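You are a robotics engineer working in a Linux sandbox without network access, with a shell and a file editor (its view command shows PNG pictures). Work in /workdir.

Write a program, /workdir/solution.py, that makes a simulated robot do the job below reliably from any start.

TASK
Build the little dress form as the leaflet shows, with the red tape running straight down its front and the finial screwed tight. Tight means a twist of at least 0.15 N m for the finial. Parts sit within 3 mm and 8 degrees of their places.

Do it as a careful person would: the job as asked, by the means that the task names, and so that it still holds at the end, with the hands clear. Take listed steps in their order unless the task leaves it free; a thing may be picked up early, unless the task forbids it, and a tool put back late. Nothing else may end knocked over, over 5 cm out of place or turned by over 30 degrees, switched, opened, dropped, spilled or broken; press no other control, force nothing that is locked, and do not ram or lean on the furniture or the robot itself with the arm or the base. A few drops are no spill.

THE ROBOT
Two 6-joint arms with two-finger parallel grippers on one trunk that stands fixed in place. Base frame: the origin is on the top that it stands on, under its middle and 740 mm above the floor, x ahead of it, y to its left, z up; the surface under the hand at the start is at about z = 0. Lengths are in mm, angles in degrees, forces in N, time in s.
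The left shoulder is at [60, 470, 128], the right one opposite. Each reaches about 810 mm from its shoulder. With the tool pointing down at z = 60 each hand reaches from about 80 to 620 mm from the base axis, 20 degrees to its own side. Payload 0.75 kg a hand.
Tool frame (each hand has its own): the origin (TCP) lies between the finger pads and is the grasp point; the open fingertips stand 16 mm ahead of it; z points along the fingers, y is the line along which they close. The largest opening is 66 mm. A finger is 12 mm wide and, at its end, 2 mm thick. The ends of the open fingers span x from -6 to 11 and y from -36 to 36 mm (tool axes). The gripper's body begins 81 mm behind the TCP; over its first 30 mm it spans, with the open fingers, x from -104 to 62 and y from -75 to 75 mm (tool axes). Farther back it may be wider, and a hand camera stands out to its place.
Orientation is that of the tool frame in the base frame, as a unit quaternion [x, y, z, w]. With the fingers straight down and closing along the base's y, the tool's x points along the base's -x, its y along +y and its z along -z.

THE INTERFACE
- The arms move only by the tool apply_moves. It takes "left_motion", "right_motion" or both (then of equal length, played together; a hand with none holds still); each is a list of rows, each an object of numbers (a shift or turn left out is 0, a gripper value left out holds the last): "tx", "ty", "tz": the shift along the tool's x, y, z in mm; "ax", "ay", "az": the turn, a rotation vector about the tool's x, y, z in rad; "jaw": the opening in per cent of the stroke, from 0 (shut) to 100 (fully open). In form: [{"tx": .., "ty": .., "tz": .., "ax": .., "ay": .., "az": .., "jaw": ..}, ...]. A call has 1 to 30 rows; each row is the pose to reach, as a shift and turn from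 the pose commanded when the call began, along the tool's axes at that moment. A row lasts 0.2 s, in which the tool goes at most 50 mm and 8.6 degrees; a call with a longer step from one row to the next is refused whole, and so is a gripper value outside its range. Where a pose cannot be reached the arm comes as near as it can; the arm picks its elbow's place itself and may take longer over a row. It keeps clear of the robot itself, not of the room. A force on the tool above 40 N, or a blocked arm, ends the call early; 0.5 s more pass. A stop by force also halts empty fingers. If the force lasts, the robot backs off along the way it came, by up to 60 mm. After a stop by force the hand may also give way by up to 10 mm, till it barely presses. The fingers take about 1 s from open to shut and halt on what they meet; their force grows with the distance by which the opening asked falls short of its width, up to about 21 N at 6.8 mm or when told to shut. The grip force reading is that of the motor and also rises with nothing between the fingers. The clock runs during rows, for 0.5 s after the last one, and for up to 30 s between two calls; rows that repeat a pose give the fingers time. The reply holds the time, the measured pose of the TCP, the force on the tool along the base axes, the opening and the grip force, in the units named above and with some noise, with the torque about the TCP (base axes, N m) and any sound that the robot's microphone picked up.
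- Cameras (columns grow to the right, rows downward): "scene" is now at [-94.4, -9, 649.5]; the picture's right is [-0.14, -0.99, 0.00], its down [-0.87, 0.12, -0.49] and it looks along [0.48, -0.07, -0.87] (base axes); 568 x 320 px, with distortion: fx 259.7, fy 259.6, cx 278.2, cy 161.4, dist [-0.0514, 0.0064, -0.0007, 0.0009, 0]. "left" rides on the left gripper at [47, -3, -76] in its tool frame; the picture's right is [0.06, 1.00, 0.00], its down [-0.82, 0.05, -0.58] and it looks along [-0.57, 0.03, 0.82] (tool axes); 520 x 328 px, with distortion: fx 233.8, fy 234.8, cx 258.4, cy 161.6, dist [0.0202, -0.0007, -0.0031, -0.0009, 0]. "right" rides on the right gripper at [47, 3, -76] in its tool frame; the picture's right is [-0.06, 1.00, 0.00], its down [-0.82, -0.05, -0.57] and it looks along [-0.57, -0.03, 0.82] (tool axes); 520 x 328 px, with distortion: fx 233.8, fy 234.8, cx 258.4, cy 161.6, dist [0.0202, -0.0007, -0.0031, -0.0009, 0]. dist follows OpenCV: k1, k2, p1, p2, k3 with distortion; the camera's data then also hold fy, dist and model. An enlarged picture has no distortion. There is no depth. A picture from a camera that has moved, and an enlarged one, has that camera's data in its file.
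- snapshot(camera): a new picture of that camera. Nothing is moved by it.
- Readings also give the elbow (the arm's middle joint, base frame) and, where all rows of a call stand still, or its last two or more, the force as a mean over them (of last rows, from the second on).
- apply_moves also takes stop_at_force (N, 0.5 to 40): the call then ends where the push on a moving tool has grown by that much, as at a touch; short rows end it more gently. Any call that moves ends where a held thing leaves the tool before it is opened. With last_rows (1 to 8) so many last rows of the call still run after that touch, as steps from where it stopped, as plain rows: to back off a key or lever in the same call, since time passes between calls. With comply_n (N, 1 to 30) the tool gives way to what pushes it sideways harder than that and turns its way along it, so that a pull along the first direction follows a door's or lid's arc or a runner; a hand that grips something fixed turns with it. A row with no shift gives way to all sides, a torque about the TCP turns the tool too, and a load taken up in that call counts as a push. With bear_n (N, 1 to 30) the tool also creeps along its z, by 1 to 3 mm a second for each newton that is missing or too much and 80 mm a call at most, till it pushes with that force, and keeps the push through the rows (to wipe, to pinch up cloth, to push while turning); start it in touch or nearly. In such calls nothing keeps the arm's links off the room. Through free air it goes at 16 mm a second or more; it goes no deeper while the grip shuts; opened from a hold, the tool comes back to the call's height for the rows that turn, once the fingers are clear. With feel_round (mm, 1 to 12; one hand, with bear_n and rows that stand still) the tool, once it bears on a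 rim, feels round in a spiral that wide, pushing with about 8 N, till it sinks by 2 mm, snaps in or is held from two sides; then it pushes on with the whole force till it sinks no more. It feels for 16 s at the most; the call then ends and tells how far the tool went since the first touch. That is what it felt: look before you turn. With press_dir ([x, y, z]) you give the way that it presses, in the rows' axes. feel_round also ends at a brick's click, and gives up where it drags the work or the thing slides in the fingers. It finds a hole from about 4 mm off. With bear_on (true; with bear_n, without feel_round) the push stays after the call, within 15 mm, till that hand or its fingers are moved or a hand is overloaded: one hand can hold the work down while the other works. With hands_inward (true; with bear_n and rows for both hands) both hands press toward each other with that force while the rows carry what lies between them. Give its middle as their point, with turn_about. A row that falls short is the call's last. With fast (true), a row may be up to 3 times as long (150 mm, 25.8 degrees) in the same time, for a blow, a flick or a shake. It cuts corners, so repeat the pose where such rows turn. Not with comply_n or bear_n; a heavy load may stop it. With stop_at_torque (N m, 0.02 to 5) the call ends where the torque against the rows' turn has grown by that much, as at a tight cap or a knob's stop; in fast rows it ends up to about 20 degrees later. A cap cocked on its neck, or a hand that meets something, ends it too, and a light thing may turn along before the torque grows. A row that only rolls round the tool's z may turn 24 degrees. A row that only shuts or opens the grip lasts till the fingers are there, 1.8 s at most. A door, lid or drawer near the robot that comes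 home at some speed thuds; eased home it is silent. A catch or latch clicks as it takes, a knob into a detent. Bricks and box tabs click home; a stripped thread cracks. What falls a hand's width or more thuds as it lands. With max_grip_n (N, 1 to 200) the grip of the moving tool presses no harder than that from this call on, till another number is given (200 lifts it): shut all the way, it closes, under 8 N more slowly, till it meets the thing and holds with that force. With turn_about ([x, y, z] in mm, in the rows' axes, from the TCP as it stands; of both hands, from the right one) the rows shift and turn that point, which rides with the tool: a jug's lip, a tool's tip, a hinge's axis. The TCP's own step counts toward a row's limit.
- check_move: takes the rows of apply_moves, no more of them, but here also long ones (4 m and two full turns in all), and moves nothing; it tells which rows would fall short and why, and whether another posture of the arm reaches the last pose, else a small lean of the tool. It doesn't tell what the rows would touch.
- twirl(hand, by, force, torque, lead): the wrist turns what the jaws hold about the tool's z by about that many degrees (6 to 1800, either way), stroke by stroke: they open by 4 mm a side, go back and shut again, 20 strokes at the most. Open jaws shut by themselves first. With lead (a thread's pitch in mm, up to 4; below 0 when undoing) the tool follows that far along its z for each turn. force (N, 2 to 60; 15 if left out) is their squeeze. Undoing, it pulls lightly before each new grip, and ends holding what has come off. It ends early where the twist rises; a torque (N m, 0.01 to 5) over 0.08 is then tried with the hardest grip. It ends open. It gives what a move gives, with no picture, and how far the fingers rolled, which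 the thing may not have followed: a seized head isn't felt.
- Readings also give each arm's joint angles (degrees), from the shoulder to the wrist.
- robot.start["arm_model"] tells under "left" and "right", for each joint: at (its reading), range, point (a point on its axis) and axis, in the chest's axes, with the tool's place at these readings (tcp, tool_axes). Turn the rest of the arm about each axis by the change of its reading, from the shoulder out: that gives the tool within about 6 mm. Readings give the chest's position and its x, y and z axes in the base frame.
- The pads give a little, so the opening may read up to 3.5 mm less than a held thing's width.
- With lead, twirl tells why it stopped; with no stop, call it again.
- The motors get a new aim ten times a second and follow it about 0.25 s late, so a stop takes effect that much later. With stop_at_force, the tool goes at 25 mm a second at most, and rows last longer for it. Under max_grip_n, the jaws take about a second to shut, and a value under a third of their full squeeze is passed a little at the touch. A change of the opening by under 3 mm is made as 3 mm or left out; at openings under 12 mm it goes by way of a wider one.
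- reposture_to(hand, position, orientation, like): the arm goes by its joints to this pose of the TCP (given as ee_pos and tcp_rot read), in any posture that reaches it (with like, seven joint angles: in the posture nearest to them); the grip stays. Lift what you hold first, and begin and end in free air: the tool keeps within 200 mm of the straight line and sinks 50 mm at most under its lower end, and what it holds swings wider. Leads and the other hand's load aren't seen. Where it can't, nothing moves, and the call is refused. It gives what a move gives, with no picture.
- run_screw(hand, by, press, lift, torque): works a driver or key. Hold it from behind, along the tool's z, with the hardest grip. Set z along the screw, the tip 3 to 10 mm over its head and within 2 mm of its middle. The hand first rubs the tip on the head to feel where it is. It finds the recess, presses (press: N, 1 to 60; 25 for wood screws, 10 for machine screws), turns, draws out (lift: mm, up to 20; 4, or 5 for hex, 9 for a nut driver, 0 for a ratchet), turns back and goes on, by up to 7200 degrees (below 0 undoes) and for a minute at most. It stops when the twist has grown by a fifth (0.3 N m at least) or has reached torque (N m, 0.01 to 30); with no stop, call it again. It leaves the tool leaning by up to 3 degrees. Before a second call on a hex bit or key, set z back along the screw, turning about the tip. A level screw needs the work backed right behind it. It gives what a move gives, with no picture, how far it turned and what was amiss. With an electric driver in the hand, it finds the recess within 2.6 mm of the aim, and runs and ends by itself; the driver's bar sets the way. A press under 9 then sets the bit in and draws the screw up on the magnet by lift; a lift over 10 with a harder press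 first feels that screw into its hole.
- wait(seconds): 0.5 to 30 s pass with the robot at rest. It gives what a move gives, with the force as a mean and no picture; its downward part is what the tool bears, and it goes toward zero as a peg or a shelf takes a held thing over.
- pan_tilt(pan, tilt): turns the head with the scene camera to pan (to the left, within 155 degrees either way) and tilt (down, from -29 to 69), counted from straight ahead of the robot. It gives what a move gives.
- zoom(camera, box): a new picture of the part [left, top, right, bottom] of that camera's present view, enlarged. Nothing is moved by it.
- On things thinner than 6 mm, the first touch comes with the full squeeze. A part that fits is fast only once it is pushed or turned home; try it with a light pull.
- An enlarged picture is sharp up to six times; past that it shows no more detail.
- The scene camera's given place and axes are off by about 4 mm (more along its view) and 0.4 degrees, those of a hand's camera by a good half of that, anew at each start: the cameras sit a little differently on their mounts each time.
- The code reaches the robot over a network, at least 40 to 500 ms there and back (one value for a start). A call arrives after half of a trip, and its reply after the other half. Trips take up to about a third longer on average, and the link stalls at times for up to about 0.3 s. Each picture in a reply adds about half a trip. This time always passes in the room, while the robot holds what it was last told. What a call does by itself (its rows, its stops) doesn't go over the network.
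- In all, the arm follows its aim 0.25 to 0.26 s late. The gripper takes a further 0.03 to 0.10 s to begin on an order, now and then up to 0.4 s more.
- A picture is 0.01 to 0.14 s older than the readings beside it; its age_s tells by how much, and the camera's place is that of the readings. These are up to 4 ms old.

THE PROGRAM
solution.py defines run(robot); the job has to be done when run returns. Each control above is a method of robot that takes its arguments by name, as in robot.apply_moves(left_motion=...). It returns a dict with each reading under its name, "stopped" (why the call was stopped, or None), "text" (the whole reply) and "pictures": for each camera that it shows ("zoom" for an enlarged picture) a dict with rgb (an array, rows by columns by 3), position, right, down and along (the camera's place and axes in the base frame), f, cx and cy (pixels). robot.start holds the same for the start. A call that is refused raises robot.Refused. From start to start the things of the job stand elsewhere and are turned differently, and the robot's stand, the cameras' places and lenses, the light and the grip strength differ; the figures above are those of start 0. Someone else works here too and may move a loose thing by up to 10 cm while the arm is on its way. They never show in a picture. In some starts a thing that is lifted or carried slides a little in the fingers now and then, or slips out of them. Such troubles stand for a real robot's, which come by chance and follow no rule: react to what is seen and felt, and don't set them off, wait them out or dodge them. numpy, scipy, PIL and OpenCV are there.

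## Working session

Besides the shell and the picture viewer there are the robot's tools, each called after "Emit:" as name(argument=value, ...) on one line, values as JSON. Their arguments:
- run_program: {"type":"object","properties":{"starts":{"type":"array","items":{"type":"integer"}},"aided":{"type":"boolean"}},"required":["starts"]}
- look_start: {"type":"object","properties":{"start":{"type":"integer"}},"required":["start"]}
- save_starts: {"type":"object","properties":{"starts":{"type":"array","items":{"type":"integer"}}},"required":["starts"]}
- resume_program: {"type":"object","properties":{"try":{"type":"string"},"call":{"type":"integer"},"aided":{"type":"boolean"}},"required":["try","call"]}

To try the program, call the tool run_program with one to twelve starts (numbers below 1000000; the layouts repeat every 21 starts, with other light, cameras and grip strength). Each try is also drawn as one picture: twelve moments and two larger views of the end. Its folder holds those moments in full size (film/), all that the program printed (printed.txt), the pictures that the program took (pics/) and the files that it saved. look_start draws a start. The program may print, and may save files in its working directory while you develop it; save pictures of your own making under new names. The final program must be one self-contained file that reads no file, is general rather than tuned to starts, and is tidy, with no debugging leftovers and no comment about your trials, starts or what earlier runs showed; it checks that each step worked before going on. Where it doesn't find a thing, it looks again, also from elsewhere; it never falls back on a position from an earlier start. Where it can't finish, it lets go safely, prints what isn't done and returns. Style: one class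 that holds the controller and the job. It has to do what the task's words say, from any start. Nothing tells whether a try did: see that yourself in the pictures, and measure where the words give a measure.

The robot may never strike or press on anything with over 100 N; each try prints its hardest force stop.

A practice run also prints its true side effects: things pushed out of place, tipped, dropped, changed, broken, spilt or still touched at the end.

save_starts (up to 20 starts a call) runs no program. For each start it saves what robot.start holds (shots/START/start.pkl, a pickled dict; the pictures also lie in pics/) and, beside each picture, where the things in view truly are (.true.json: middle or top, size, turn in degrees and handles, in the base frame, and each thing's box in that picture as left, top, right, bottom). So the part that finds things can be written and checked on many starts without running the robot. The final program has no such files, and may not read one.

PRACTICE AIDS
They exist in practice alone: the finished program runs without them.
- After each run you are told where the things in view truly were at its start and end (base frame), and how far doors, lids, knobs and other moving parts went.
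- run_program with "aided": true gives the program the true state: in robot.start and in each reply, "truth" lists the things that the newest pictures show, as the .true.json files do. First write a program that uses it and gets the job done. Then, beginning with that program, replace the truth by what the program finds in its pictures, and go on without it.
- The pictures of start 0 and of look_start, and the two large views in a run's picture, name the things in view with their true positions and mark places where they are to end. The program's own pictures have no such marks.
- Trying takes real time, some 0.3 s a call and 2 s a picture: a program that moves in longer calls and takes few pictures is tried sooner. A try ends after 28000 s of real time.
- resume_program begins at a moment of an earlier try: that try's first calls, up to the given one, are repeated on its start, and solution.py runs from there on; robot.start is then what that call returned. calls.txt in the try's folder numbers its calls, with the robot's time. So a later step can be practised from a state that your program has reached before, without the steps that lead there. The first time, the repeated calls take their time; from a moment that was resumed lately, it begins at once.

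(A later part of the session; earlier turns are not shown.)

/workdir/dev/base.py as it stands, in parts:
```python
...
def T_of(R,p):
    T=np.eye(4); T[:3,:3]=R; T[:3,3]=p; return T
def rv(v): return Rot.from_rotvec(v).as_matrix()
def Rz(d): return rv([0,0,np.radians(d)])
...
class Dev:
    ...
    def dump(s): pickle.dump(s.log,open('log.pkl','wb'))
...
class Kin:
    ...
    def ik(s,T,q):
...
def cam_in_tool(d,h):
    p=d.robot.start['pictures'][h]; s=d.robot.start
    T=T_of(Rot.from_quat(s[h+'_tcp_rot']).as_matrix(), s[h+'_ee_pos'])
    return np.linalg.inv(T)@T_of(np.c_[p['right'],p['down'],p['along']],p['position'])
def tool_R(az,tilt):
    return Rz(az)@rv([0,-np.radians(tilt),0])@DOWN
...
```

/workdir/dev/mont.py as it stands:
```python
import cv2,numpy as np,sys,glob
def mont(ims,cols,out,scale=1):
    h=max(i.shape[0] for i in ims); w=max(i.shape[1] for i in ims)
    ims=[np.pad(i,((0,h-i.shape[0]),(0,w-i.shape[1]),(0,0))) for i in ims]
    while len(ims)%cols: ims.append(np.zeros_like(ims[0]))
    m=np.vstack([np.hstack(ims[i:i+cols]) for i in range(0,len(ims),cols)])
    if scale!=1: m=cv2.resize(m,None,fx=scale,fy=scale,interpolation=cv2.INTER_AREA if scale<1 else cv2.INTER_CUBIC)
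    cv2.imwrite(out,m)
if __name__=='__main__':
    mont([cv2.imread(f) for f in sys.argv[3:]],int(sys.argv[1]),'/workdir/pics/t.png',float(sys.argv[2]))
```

View /workdir/pics/t.png

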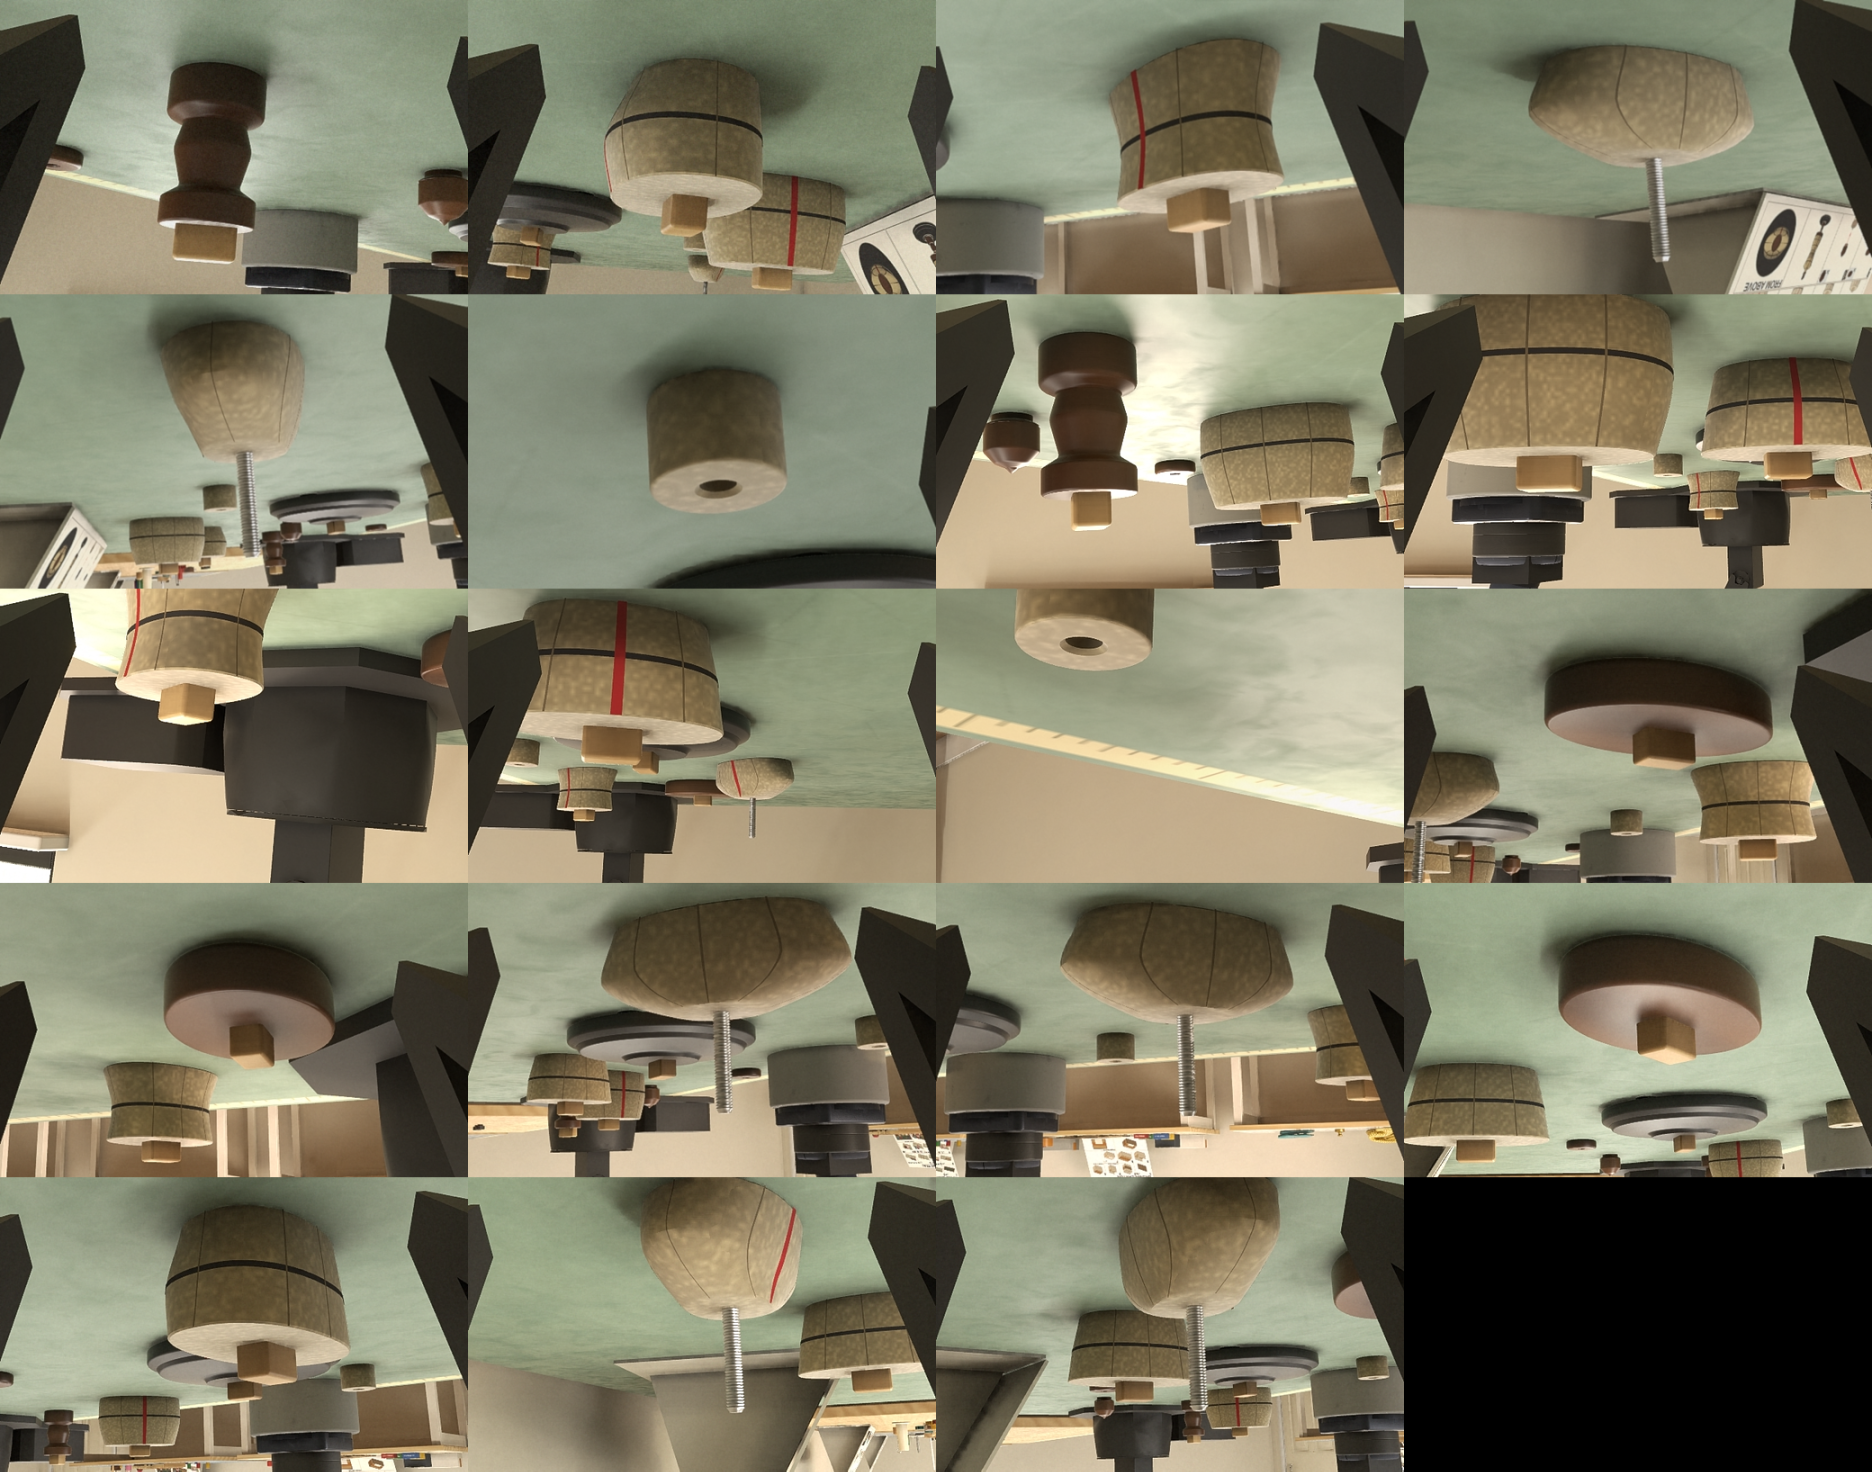

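```bash
cd /workdir/dev; cat > r1.py <<'EOF'
from base import *
s=pickle.load(open('../shots/1/start.pkl','rb'))
K={h:Kin(s['arm_model'][h],np.array(s['chest position']),s['chest axes']) for h in ('left','right')}
k=K['right']
for y in (-100,-50,0,50,100):
  out=[]
  for tilt in (0,5,10,15,20,30,45):
    az=np.degrees(np.arctan2(y+470,120)); q=np.array([az,10,0,0,0,0.]); q=np.array([az,20,80,0,80,0.]); zz=None
    for z in range(20,450,2):
        q2=k.ik(T_of(tool_R(az,tilt),[180,y,z]),q)
        if q2 is None or (q2<k.rng[:,0]).any() or (q2>k.rng[:,1]).any(): break
        q=q2; zz=z
    out.append((tilt,zz,int(q[2]),int(q[4])))
  print(y,out)
for i in range(20):
    s=pickle.load(open(f'../shots/{i}/start.pkl','rb')); p=s['pictures']
    d=type('D',(),{})(); d.robot=type('R',(),{'start':s})
    print(i,p['scene']['f'],p['left']['f'],p['right']['f'],p['left']['rgb'].shape,cam_in_tool(d,'left')[:3,3],cam_in_tool(d,'right')[:3,3],cam_in_tool(d,'right')[:3,2], s['arm_model']['left']['point'][1])
EOF
python3 r1.py
```

```text
-100 [(0, 372, 37, 125), (5, 394, 32, 125), (10, 414, 28, 124), (15, 434, 23, 124), (20, 448, 26, 120), (30, 448, 49, 100), (45, 76, 139, 0)]
-50 [(0, 340, 26, 125), (5, 362, 22, 125), (10, 382, 19, 123), (15, 402, 15, 123), (20, 420, 17, 119), (30, 448, 30, 105), (45, 448, 61, 76)]
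0 [(0, 290, 16, 124), (5, 312, 18, 120), (10, 336, 13, 120), (15, 358, 13, 118), (20, 378, 18, 112), (30, 422, 14, 108), (45, 48, 120, 0)]
50 [(0, 214, 14, 116), (5, 244, 17, 113), (10, 274, 14, 112), (15, 300, 18, 108), (20, 326, 18, 106), (30, 376, 18, 100), (45, 448, 12, 93)]
100 [(0, 92, 15, 103), (5, 146, 14, 104), (10, 188, 16, 102), (15, 226, 14, 101), (20, 260, 13, 100), (30, 320, 15, 94), (45, 400, 18, 84)]
0 259.7 233.8 233.8 (328, 520, 3) [ 47.2   -2.69 -74.94] [ 47.24   3.29 -75.16] [-0.57 -0.03  0.82] [60.0, 470.0, 0.0]
1 279.9 233.8 233.8 (328, 520, 3) [ 47.    -2.85 -74.94] [ 47.36   3.06 -75.12] [-0.57 -0.03  0.82] [60.0, 470.0, 0.0]
2 247.2 233.8 233.8 (328, 520, 3) [ 46.75  -2.9  -75.03] [ 47.26   2.96 -75.24] [-0.57 -0.03  0.82] [60.0, 470.0, 0.0]
3 233.1 233.8 233.8 (328, 520, 3) [ 46.79  -2.99 -74.95] [ 47.19   3.09 -74.87] [-0.57 -0.03  0.82] [60.0, 470.0, 0.0]
4 237.1 233.8 233.8 (328, 520, 3) [ 46.91  -3.06 -75.33] [ 47.46   2.96 -75.14] [-0.57 -0.03  0.82] [60.0, 470.0, 0.0]
5 227.1 233.8 233.8 (328, 520, 3) [ 47.25  -3.1  -74.85] [ 47.2    3.19 -75.47] [-0.57 -0.03  0.82] [60.0, 470.0, 0.0]
6 243.3 233.8 233.8 (328, 520, 3) [ 47.35  -2.84 -75.05] [ 47.2    3.09 -75.44] [-0.57 -0.03  0.82] [60.0, 470.0, 0.0]
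7 272.4 233.8 233.8 (328, 520, 3) [ 46.95  -2.59 -75.54] [ 47.25   2.89 -75.09] [-0.57 -0.03  0.82] [60.0, 470.0, 0.0]
8 271.2 233.8 233.8 (328, 520, 3) [ 46.95  -2.85 -75.04] [ 47.25   3.49 -75.36] [-0.57 -0.04  0.82] [60.0, 470.0, 0.0]
9 287.6 233.8 233.8 (328, 520, 3) [ 47.15  -2.8  -74.96] [ 47.24   3.14 -75.07] [-0.57 -0.04  0.82] [60.0, 470.0, 0.0]
10 229.6 233.8 233.8 (328, 520, 3) [ 47.    -2.75 -75.06] [ 47.     3.45 -74.98] [-0.58 -0.04  0.82] [60.0, 470.0, 0.0]
11 290.8 233.8 233.8 (328, 520, 3) [ 47.15  -2.9  -75.03] [ 47.1    3.15 -75.08] [-0.57 -0.04  0.82] [60.0, 470.0, 0.0]
12 272.4 233.8 233.8 (328, 520, 3) [ 46.9   -2.7  -75.24] [ 47.14   3.19 -74.85] [-0.57 -0.03  0.82] [60.0, 470.0, 0.0]
13 263.9 233.8 233.8 (328, 520, 3) [ 46.9   -2.74 -75.04] [ 47.63   3.18 -74.84] [-0.57 -0.03  0.82] [60.0, 470.0, 0.0]
14 264.2 233.8 233.8 (328, 520, 3) [ 46.86  -2.51 -75.03] [ 47.54   3.14 -74.93] [-0.57 -0.03  0.82] [60.0, 470.0, 0.0]
15 225.8 233.8 233.8 (328, 520, 3) [ 46.95  -2.55 -75.15] [ 47.05   3.24 -75.27] [-0.57 -0.03  0.82] [60.0, 470.0, 0.0]
16 285.2 233.8 233.8 (328, 520, 3) [ 46.91  -2.96 -75.13] [ 47.37   3.36 -75.04] [-0.57 -0.03  0.82] [60.0, 470.0, 0.0]
17 215.7 233.8 233.8 (328, 520, 3) [ 47.15  -2.9  -74.84] [ 46.95   3.35 -75.16] [-0.57 -0.03  0.82] [60.0, 470.0, 0.0]
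18 221.4 233.8 233.8 (328, 520, 3) [ 47.15  -3.15 -75.25] [ 47.35   2.9  -74.96] [-0.58 -0.03  0.82] [60.0, 470.0, 0.0]
19 268.6 233.8 233.8 (328, 520, 3) [ 47.15  -2.69 -74.93] [ 47.1    3.14 -75.15] [-0.57 -0.03  0.82] [60.0, 470.0, 0.0]
```

```bash
cd /workdir; python3 -c "
import sys; sys.path.insert(0,'dev')
from mont import *
def g(f,box,s):
    im=cv2.imread(f)[box[1]:box[3],box[0]:box[2]][::-1,::-1]
    im=(255*(im/255.)**0.7).astype(np.uint8)
    return cv2.resize(im,None,fx=s,fy=s,interpolation=cv2.INTER_CUBIC)
ims=[g(glob.glob('runs/007_start0/*side_iron*')[0],(0,0,520,327),1.5),g('runs/007_start12/002_side_turned_column.png',(30,30,290,290),2),g('runs/007_start14/002_side_hem_plate.png',(200,200,420,310),3.5),cv2.resize(cv2.imread(glob.glob('runs/006_start9/*iron*.png')[0]),None,fx=1.4,fy=1.4)]
mont(ims,2,'pics/t.png')
"
```

```text
(no output)
```

View /workdir/pics/t.png

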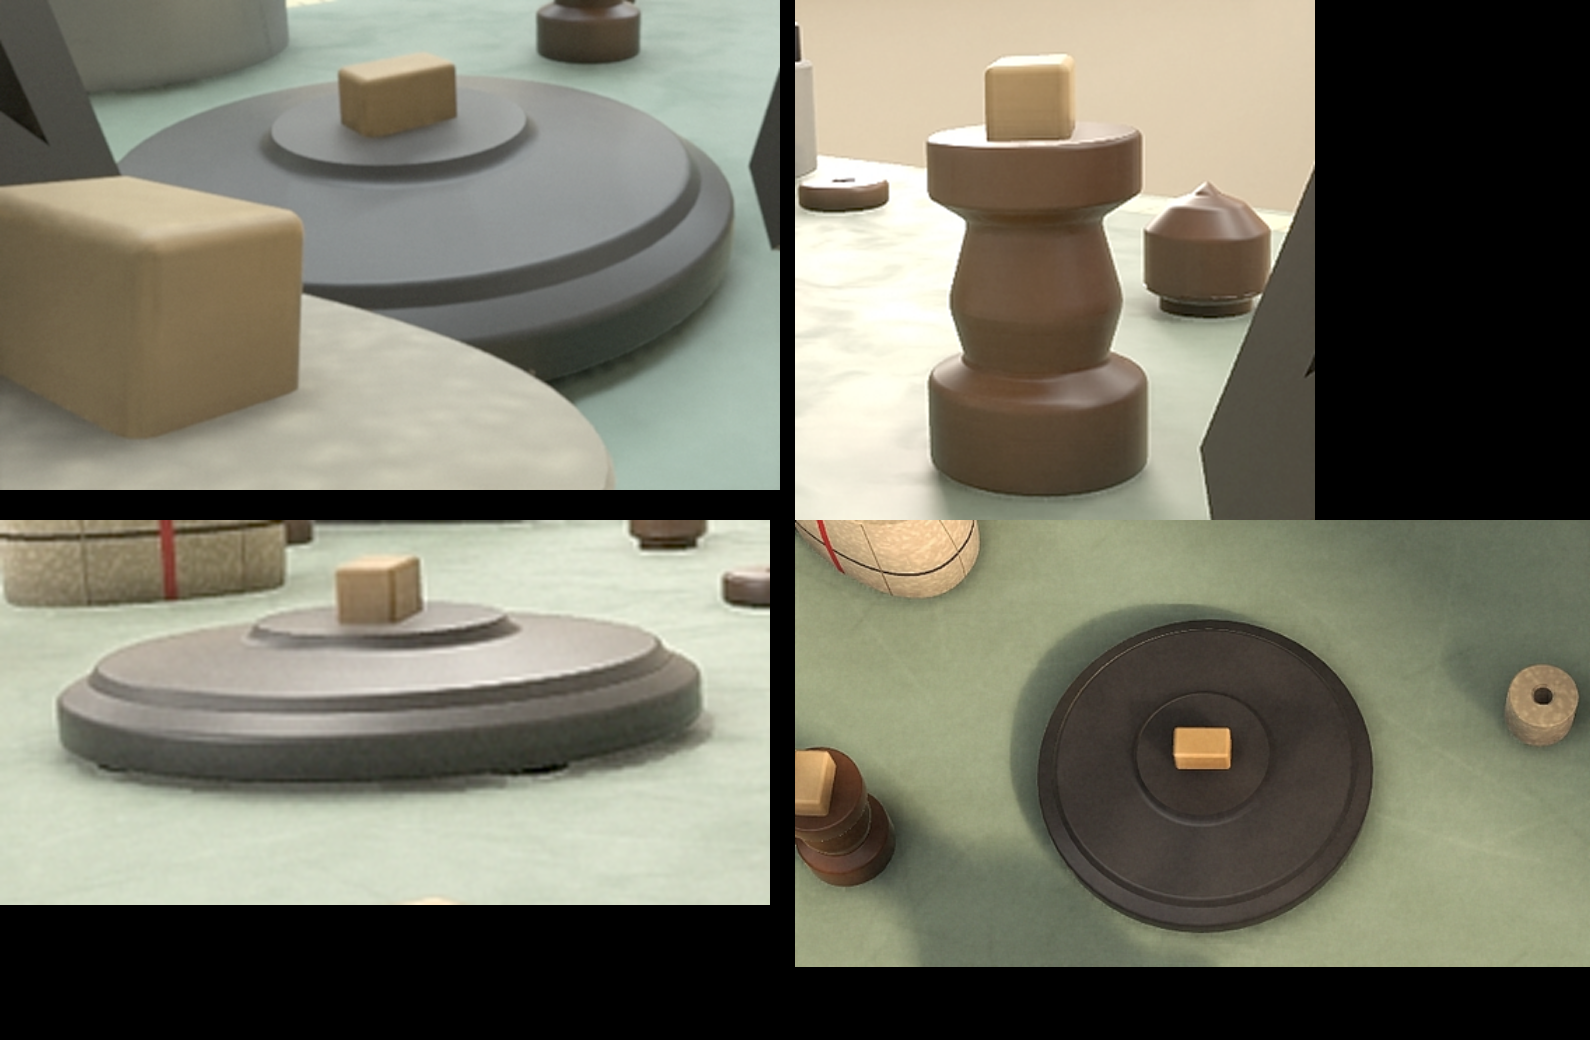

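```bash
cd /workdir/dev; cat > vis0.py <<'EOF'
from base import *
from types import SimpleNamespace as NS
def loft(rings,power=2.0,counts=None):
    rings=np.array(rings,float)
    seg=np.diff(rings,axis=0)
    ln=np.hypot(seg[:,0],seg[:,1]); d=seg/ln[:,None]
    d=np.vstack([[0,1,1,0],d,[0,-1,-1,0]])
    ang=np.arctan2(d[:,0],d[:,1]); sharp=np.abs(np.diff(ang))>np.radians(24)
    if counts is not None: counts,sharp=counts
    else: counts=np.maximum(1,np.ceil(ln/2.0)).astype(int)
    rows=[rings[0]]; tan=[d[0]]
    for k,n in enumerate(counts):
        t=np.linspace(0,1,n+1)[:,None]
        a=d[k+1] if sharp[k] else (d[k]+d[k+1])/2
        b=d[k+1] if sharp[k+1] else (d[k+2]+d[k+1])/2
        rows+=list(rings[k]+t*seg[k]); tan+=list(a+t*(b-a))
    rows=np.array(rows+[rings[-1]]+list(rings[sharp])); m=len(tan)+1
    tan=np.array(tan+[d[-1]]+[d[1]]*sharp.sum())
    N=96 if rings[:,1].max()>20 else 48
    th=np.arange(N)*2*np.pi/N
    rho=(np.abs(np.cos(th))**power+np.abs(np.sin(th))**power)**(-1/power)
    u,v=rho*np.cos(th),rho*np.sin(th)
    du,dv=-np.sign(v)*np.abs(v)**(power-1),np.sign(u)*np.abs(u)**(power-1)
    z,a,b,c=[rows[:,i,None] for i in range(4)]; dz,da,db,dc=[tan[:,i,None] for i in range(4)]
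    P=np.stack([a*u,c+b*v,z+0*u],-1); Tt=np.stack([a*du,b*dv,0*z*u],-1)
    n=np.cross(Tt,np.stack([da*u,dc+db*v,dz+0*u],-1)); n/=np.linalg.norm(n,axis=-1,keepdims=True)
    Tt/=np.linalg.norm(Tt,axis=-1,keepdims=True)
    idx=np.arange(len(rows)*N).reshape(-1,N)
    links=np.vstack([np.c_[idx[:m-1].ravel(),idx[1:m].ravel()],np.c_[idx[1:m-1].ravel(),np.roll(idx[1:m-1],1,1).ravel()]])
    return NS(rings=rings,power=power,P=P.reshape(-1,3),n=n.reshape(-1,3),t=Tt.reshape(-1,3),links=links,crease=idx[m:].ravel(),counts=(counts,sharp))
def inside(s,X,m=0.5):
    r=s.rings; z=X[...,2]
    ok=(z>r[0,0]+m*.6)&(z<r[-1,0]-m*.6)&(np.abs(X[...,0])<r[:,1].max())
    Y=X[ok]; z=Y[:,2]
    a,b,c=[np.interp(z,r[:,0],r[:,i]) for i in (1,2,3)]
    ok[ok]=np.abs(Y[:,0]/np.maximum(a-m,.01))**s.power+np.abs((Y[:,1]-c)/np.maximum(b-m,.01))**s.power<1
    return ok
def view_of(p):
    rgb=p['rgb']; f=p['f']
    if 'dist' in p:
        K=np.array([[f,0,p['cx']],[0,p['fy'],p['cy']],[0,0,1]]); K2=K.copy(); K2[1,1]=f
        mx,my=cv2.initUndistortRectifyMap(K,np.array(p['dist']),None,K2,rgb.shape[1::-1],cv2.CV_32FC1)
        rgb=cv2.remap(rgb,mx,my,cv2.INTER_CUBIC,borderMode=cv2.BORDER_REPLICATE)
    R=Rot.from_matrix(np.c_[p['right'],p['down'],p['along']]).as_matrix()
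    im=cv2.GaussianBlur(rgb.astype(np.float32),(0,0),0.8)
    return NS(rgb=rgb,im=im,T=T_of(R,p['position']),f=f,c=np.array([p['cx'],p['cy']]))
def project(v,X):
    Y=(X-v.T[:3,3])@v.T[:3,:3]
    return v.c+v.f*Y[...,:2]/np.maximum(Y[...,2:],1),Y[...,2]
STEPS=np.cumsum(np.linspace(1.0,7,32))
def outline(v,bodies,T,others=(),gap=4):
    """bodies: [(solid, pose in group)]"""
    out=[]; C=v.T[:3,3]
    for k,(s,L) in enumerate(bodies):
        W=T@L; c=(C-W[:3,3])@W[:3,:3]
        g=((c-s.P)*s.n).sum(1); i,j=s.links.T; hit=g[i]*g[j]<0; i,j=i[hit],j[hit]
        w=(g[i]/(g[i]-g[j]))[:,None]
        P=np.vstack([s.P[i]*(1-w)+s.P[j]*w,s.P[s.crease]])
        n=np.vstack([s.n[i]*(1-w)+s.n[j]*w,np.cross(s.t[s.crease],c-s.P[s.crease])])
        n/=np.linalg.norm(n,axis=1,keepdims=True)+1e-9
        out.append(np.c_[P@W[:3,:3].T+W[:3,3],n@W[:3,:3].T,np.full(len(P),k),np.r_[i,s.crease],np.r_[j,s.crease],np.r_[w[:,0],0*s.crease],np.arange(len(P))<len(i)])
    E=np.vstack(out); E=E[np.argsort(-E[:,10],kind='stable')]
    uv,z=project(v,E[:,:3]); h,w=v.im.shape[:2]
    ok=(z>20)&(uv[:,0]>3)&(uv[:,0]<w-4)&(uv[:,1]>3)&(uv[:,1]<h-4)
    E,uv=E[ok],uv[ok]
    d=C-E[:,:3]; d/=np.linalg.norm(d,axis=1,keepdims=True)
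    X=E[:,None,:3]+STEPS[None,:,None]*d[:,None]
    ok=np.ones(len(E),bool)
    for s,W in [(s,T@L) for s,L in bodies]+list(others):
        ok[ok]=~inside(s,(X[ok]-W[:3,3])@W[:3,:3]).any(1)
    E,uv=E[ok],uv[ok]
    _,keep=np.unique((uv//gap)@[1,4096],return_index=True)
    E,uv=E[keep],uv[keep]
    m=(E[:,3:6]@v.T[:3,:3])[:,:2]; nm=np.linalg.norm(m,axis=1,keepdims=True)
    z=project(v,E[:,:3])[1]
    return NS(P=E[:,:3],uv=uv,m=m/nm,g=E[:,3:6]*v.f/(z[:,None]*nm),body=E[:,6].astype(int),i=E[:,7].astype(int),j=E[:,8].astype(int),w=E[:,9],sil=E[:,10]>0)
def measure(v,e,reach):
    L=int(np.ceil(reach))+1; s=np.arange(-L-1,L+2,dtype=np.float32)
    t=e.m[:,::-1]*[1,-1]
    pr=0
    for k in (-1.5,0,1.5):
        xy=(e.uv[:,None]+s[None,:,None]*e.m[:,None]+k*t[:,None]).astype(np.float32)
        pr=pr+cv2.remap(v.im,xy[...,0],xy[...,1],cv2.INTER_LINEAR,borderMode=cv2.BORDER_REPLICATE)/3
    lg=np.log(pr+12); d=lg[:,2:]-lg[:,:-2]
    st=np.sqrt(d.mean(2)**2+16*(d[...,0]-d[...,1])**2+4*(d[...,2]-d[...,1])**2)
    lin=np.linalg.norm(pr[:,2:]-pr[:,:-2],axis=2)
    peak=(lin[:,1:-1]>=lin[:,:-2])&(lin[:,1:-1]>=lin[:,2:])
    s=s[2:-2]
    sc=np.where(peak,np.sqrt(np.minimum(st[:,1:-1],0.6))*np.exp(-0.5*(s/reach)**2*1.5),0)
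    k=sc.argmax(1); r=np.arange(len(k))
    a,b,c=lin[r,k],lin[r,k+1],lin[r,k+2]
    off=s[k]+np.clip(0.5*(a-c)/np.minimum(a-2*b+c,-1e-3),-.5,.5)
    return off,np.where(sc[r,k]>0,st[r,k+1],0)
def nudge(T,x):
    return T_of(rv(x[3:])@T[:3,:3],T[:3,3]+x[:3])
def diff(T,T0):
    return np.r_[T[:3,3]-T0[:3,3],Rot.from_matrix(T[:3,:3]@T0[:3,:3].T).as_rotvec()]
def weights(off,st,scale):
    return np.clip((st-0.04)/0.12,0,1)/(1+(off/scale)**2)**2
def fit(bodies,T,views,info,prior=None,others=(),reaches=(8,6,4,3,2.5,2.5)):
    prior=T if prior is None else prior
    for reach in reaches:
        J=[];off=[];st=[]
        for v in views:
            e=outline(v,bodies,T,others)
            if len(e.P)==0: continue
            o,s=measure(v,e,reach)
            J.append(np.c_[e.g,np.cross(e.P-T[:3,3],e.g)]); off.append(o); st.append(s)
        if not J: return T,0,9,info
        J=np.vstack(J);off=np.concatenate(off);st=np.concatenate(st)
        x=np.zeros(6); x0=diff(T,prior)
        for it in range(4):
            w=weights(off-J@x,st,max(1.0,reach*(1.0,.7,.5,.4)[it]))*0.5
            H=J.T@(w[:,None]*J)+info
            x=np.linalg.solve(H,J.T@(w*off)-info@x0)
        T=nudge(T,x)
    res=off-J@x; good=(np.abs(res)<1.2)&(st>0.06)
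    return T,good.mean(),np.sqrt((res[good]**2).mean()) if good.any() else 9,H
def info_of(s,a): 
    return np.diag(1/np.r_[np.ones(3)*s,np.radians(np.ones(3)*a)]**2)
def draw(v,bodies,T,others=(),scale=2,im=None):
    e=outline(v,bodies,T,others,gap=3)
    if im is None: im=cv2.resize(v.rgb[:,:,::-1],None,fx=scale,fy=scale,interpolation=cv2.INTER_CUBIC)
    for p,s in zip(e.uv,e.sil): cv2.circle(im,tuple(int(x) for x in (p+.5)*scale*16-8),14,(255,0,255) if s else (255,255,0),-1,cv2.LINE_AA,4)
    return im
def shift_search(v,bodies,T,rng,step=2,others=()):
    """turn the camera so that the outline fits best"""
    lg=np.log(cv2.GaussianBlur(v.im,(0,0),step*.8)+12)
    F=np.dstack([lg.mean(2),4*(lg[...,0]-lg[...,1]),2*(lg[...,2]-lg[...,1])])
    gx,gy=cv2.Sobel(F,-1,1,0)/4*step,cv2.Sobel(F,-1,0,1)/4*step
    O=[]
    for k in range(8):
        a=k*np.pi/8; al=np.linalg.norm(gx*np.cos(a)+gy*np.sin(a),axis=2); ac=np.linalg.norm(-gx*np.sin(a)+gy*np.cos(a),axis=2)
        O.append(np.pad(np.clip(al-ac,0,0.3),rng+2))
    best=(-1,)
    for sc in (0.88,0.94,1,1.06,1.12):
      for roll in (-6,-3,0,3,6):
        C=v.T[:3,3]; ax=T[:3,3]-C; T2=T_of(rv(ax/np.linalg.norm(ax)*np.radians(roll))@T[:3,:3],C+ax*sc)
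        e=outline(v,bodies,T2,others,gap=6); S=0
        for (x,y),k in zip(np.round(e.uv).astype(int),np.round(np.arctan2(e.m[:,1],e.m[:,0])/np.pi*8).astype(int)%8):
            S=S+O[k][y+2:y+2*rng+3:step,x+2:x+2*rng+3:step]
        if len(e.uv)<10: continue
        S=S/len(e.uv); iy,ix=np.unravel_index(S.argmax(),S.shape)
        if S.max()>best[0]: best=(S.max(),T2,np.array([ix,iy])*step-rng,e.uv.mean(0))
    _,T2,d,u=best
    a=np.r_[u-v.c,v.f];b=np.r_[u+d-v.c,v.f]; a/=np.linalg.norm(a); b/=np.linalg.norm(b)
    w=np.cross(a,b); w*=np.arcsin(np.linalg.norm(w))/(np.linalg.norm(w)+1e-12)
    R=rv(v.T[:3,:3]@w); C=v.T[:3,3]
    return T_of(R@T2[:3,:3],C+R@(T2[:3,3]-C)),best[0]
def rnd(L): return [(z,r,r,0) for z,r in L]
def ten(z): return ([(z,10,6.5,0),(z+11.2,10,6.5,0),(z+11.8,9.6,6.1,0)],14)
SH={
'iron foot':[(rnd([(1.5,62),(8,62),(11,57),(14,55),(18,26),(21,24)]),2),ten(21)],
'turned column':[(rnd([(0,17),(13,17),(17,11.5),(27,13.2),(40,10.8),(43,16),(51,16)]),2),ten(51)],
'hem plate':[([(0,44,29,0),(15,44,29,0)],2),ten(15)],
'hip section':[([(0,42,27,0),(12,42,27,0),(24,41,26.5,0),(36,38.5,25,0),(47,35,23.5,0)],2),ten(47)],
'waist section':[([(0,35.5,23.5,0),(10,32,21.5,0),(20,30,20,0),(30,30.5,20.5,0),(39,32,22,0)],2),ten(39)],
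'bust section':[([(0,32,22,0),(10,35,23.5,0),(20,37.5,25,0),(28,38.5,25.5,0),(37,39,24,0)],2),ten(37)],
'shoulder section':[([(0,39,24,0),(8,42,23,0),(16,44.5,21,0),(21,42,19,0),(26,31,16,0),(30,19,14,0),(32,13,12,0)],2),(rnd([(32,3),(66,3)]),2)],
'neck piece':[(rnd([(0,13),(18,13)]),2),(rnd([(18,4),(18.05,4)]),2)],
'neck cap':[(rnd([(0,15),(1.2,16),(7.5,16),(9,15)]),2),(rnd([(9,4),(9.05,4)]),2)],
'finial':[(rnd([(0,9.5),(3.5,9.5),(6,13.3),(17,13.3),(24,7.5),(26.5,2.8),(29,0.5)]),2)],
}
I4=np.eye(4)
def bodies_of(sh): return [(loft(r,p),I4) for r,p in sh]
def pose_of(t): return T_of(Rz(t.get('yaw',-90)),[t['centre'][0],t['centre'][1],0])
EOF
cat > c1.py <<'EOF'
from vis0 import *
from mont import mont
import glob,os,json
if os.path.exists('shapes.pkl'): SH.update(pickle.load(open('shapes.pkl','rb')))
B={n:bodies_of(s) for n,s in SH.items()}
obs=[]; ims=[]
t0=time.time()
for f in sorted(glob.glob('../runs/006_*/log.pkl'))+sorted(glob.glob('../runs/007_*/log.pkl')):
    for L in pickle.load(open(f,'rb')):
        side=L['tag'].startswith('side'); n=L['tag'][5:] if side else L['tag']
        if n not in SH or (side and n=='iron foot' and 0): continue
        v=view_of(L['pic']); T0=pose_of(L['truth'][n])
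        T,sc=shift_search(v,B[n],T0,130 if side else 36,3 if side else 2)
        T,g,rms,H=fit(B[n],T,[v],info_of(15,6) if side else info_of([8,8,8],[.5,.5,5]),prior=T if side else T_of(T0[:3,:3],T[:3,3]),reaches=(10,8,6,4,3,3))
        obs.append(dict(n=n,v=v,T=T,T0=T0,side=side,f=f,g=g))
        if side: print(f[8:20],n,'%.2f %.2f %.2f'%(sc,g,rms),diff(T,T0)*[1,1,1,57,57,57]); ims.append(draw(v,B[n],T,scale=1))
print(time.time()-t0)
for n in SH: print(n,np.array([o['g'] for o in obs if o['n']==n and not o['side']]))
for o in obs: o['v'].im=None
pickle.dump(obs,open('obs.pkl','wb'))
mont(ims,5,'../pics/t.png',.75)
EOF
python3 c1.py
```

```text
007_start0/l bust section 0.24 0.58 0.61 [ 0.37  1.14  4.14 -1.55  0.86  0.83]
007_start0/l hip section 0.21 0.67 0.60 [ 6.81 -4.92 19.47  1.56  3.74  0.79]
007_start0/l waist section 0.24 0.68 0.59 [14.45  2.81 18.83  4.28  0.81 -1.06]
007_start0/l waist section 0.19 0.58 0.56 [-41.77  32.38  35.51   9.18   3.16   4.17]
007_start0/l shoulder section 0.16 0.48 0.62 [ 3.29 14.23 14.54  4.77  4.   -9.42]
007_start0/l iron foot 0.16 0.38 0.58 [-5.02  6.08 19.99  2.48  4.08 -0.02]
007_start12/ turned column 0.24 0.61 0.54 [-23.99  19.78  -2.42   6.7   -0.28  -5.5 ]
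007_start12/ hip section 0.19 0.66 0.54 [-25.25  18.79 -10.33   3.57   1.33 -12.12]
007_start12/ waist section 0.20 0.59 0.63 [-14.26   4.62 -31.     1.78  -5.83  -6.71]
007_start12/ bust section 0.21 0.56 0.51 [-30.08   9.81 -12.9    3.45   0.56 -11.24]
007_start12/ neck piece 0.11 0.33 0.51 [-5.4  17.12 -7.58  4.66 -5.39 -5.74]
007_start12/ hem plate 0.28 0.71 0.51 [-11.14   1.31  -3.89  -1.99   0.27   1.71]
007_start12/ hem plate 0.28 0.77 0.52 [-10.3   -4.06  -3.29  -1.97  -0.35   1.84]
007_start12/ shoulder section 0.17 0.44 0.59 [-4.92 -3.9  -3.91 -2.54 -1.85  1.58]
007_start12/ shoulder section 0.17 0.46 0.62 [-5.32 -4.15 -3.97 -1.12  1.03  5.23]
007_start14/ hem plate 0.27 0.65 0.56 [-10.05  -0.64  -3.06  -0.59  -0.27   3.38]
007_start14/ bust section 0.24 0.57 0.60 [  0.29 -10.77  -2.58  -1.06  -0.13   3.02]
007_start14/ shoulder section 0.16 0.55 0.66 [-9.69 -2.76 -1.67 -3.22  0.42  2.62]
007_start14/ shoulder section 0.15 0.55 0.58 [-8.65 -1.54 -4.78  2.28  2.28 -0.47]
007_start8/l turned column 0.24 0.72 0.56 [-8.28  1.75  6.08 -1.74 -1.15 -4.31]
007_start8/l bust section 0.22 0.60 0.54 [-5.44 -3.64  5.22 -1.51 -2.76 -7.82]
007_start8/l waist section 0.24 0.66 0.62 [ 0.71 -7.12  4.45  1.62  1.67  1.6 ]
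007_start8/l shoulder section 0.16 0.45 0.63 [ 3.24 12.52  4.04  2.69 -3.45  8.07]
007_start8/l shoulder section 0.16 0.39 0.59 [-4.1   9.39  4.43  5.34 -1.11  2.71]
007_start8/l neck piece 0.28 0.77 0.60 [-1.76 -1.02  0.32  1.28 -0.5   1.97]
27.3628191947937
iron foot [0.85 0.78 0.81 0.78 0.85 0.89 0.22 0.85 0.84 0.87 0.84 0.8 ]
turned column [0.77 0.78 0.79 0.74 0.83 0.84 0.82 0.83 0.84 0.81 0.8  0.78]
hem plate [0.76 0.87 0.87 0.8  0.86 0.82 0.83 0.85 0.82 0.87 0.86 0.86]
hip section [0.56 0.5  0.49 0.58 0.7  0.61 0.53 0.58 0.56 0.49 0.55 0.5 ]
waist section [0.73 0.67 0.5  0.67 0.81 0.73 0.57 0.79 0.76 0.71 0.71 0.64]
bust section [0.47 0.48 0.49 0.53 0.64 0.69 0.6  0.64 0.54 0.6  0.58 0.63]
shoulder section [0.53 0.41 0.45 0.48 0.53 0.49 0.51 0.45 0.49 0.49 0.47 0.49]
neck piece [0.86 0.86 0.8  0.84 0.89 0.89 0.9  0.8  0.8  0.81 0.86 0.9 ]
neck cap [0.69 0.7  0.7  0.66 0.8  0.85 0.78 0.72 0.88 0.76 0.67 0.59]
finial [0.76 0.6  0.64 0.79 0.89 0.83 0.75 0.74 0.75 0.85 0.81 0.87]
```

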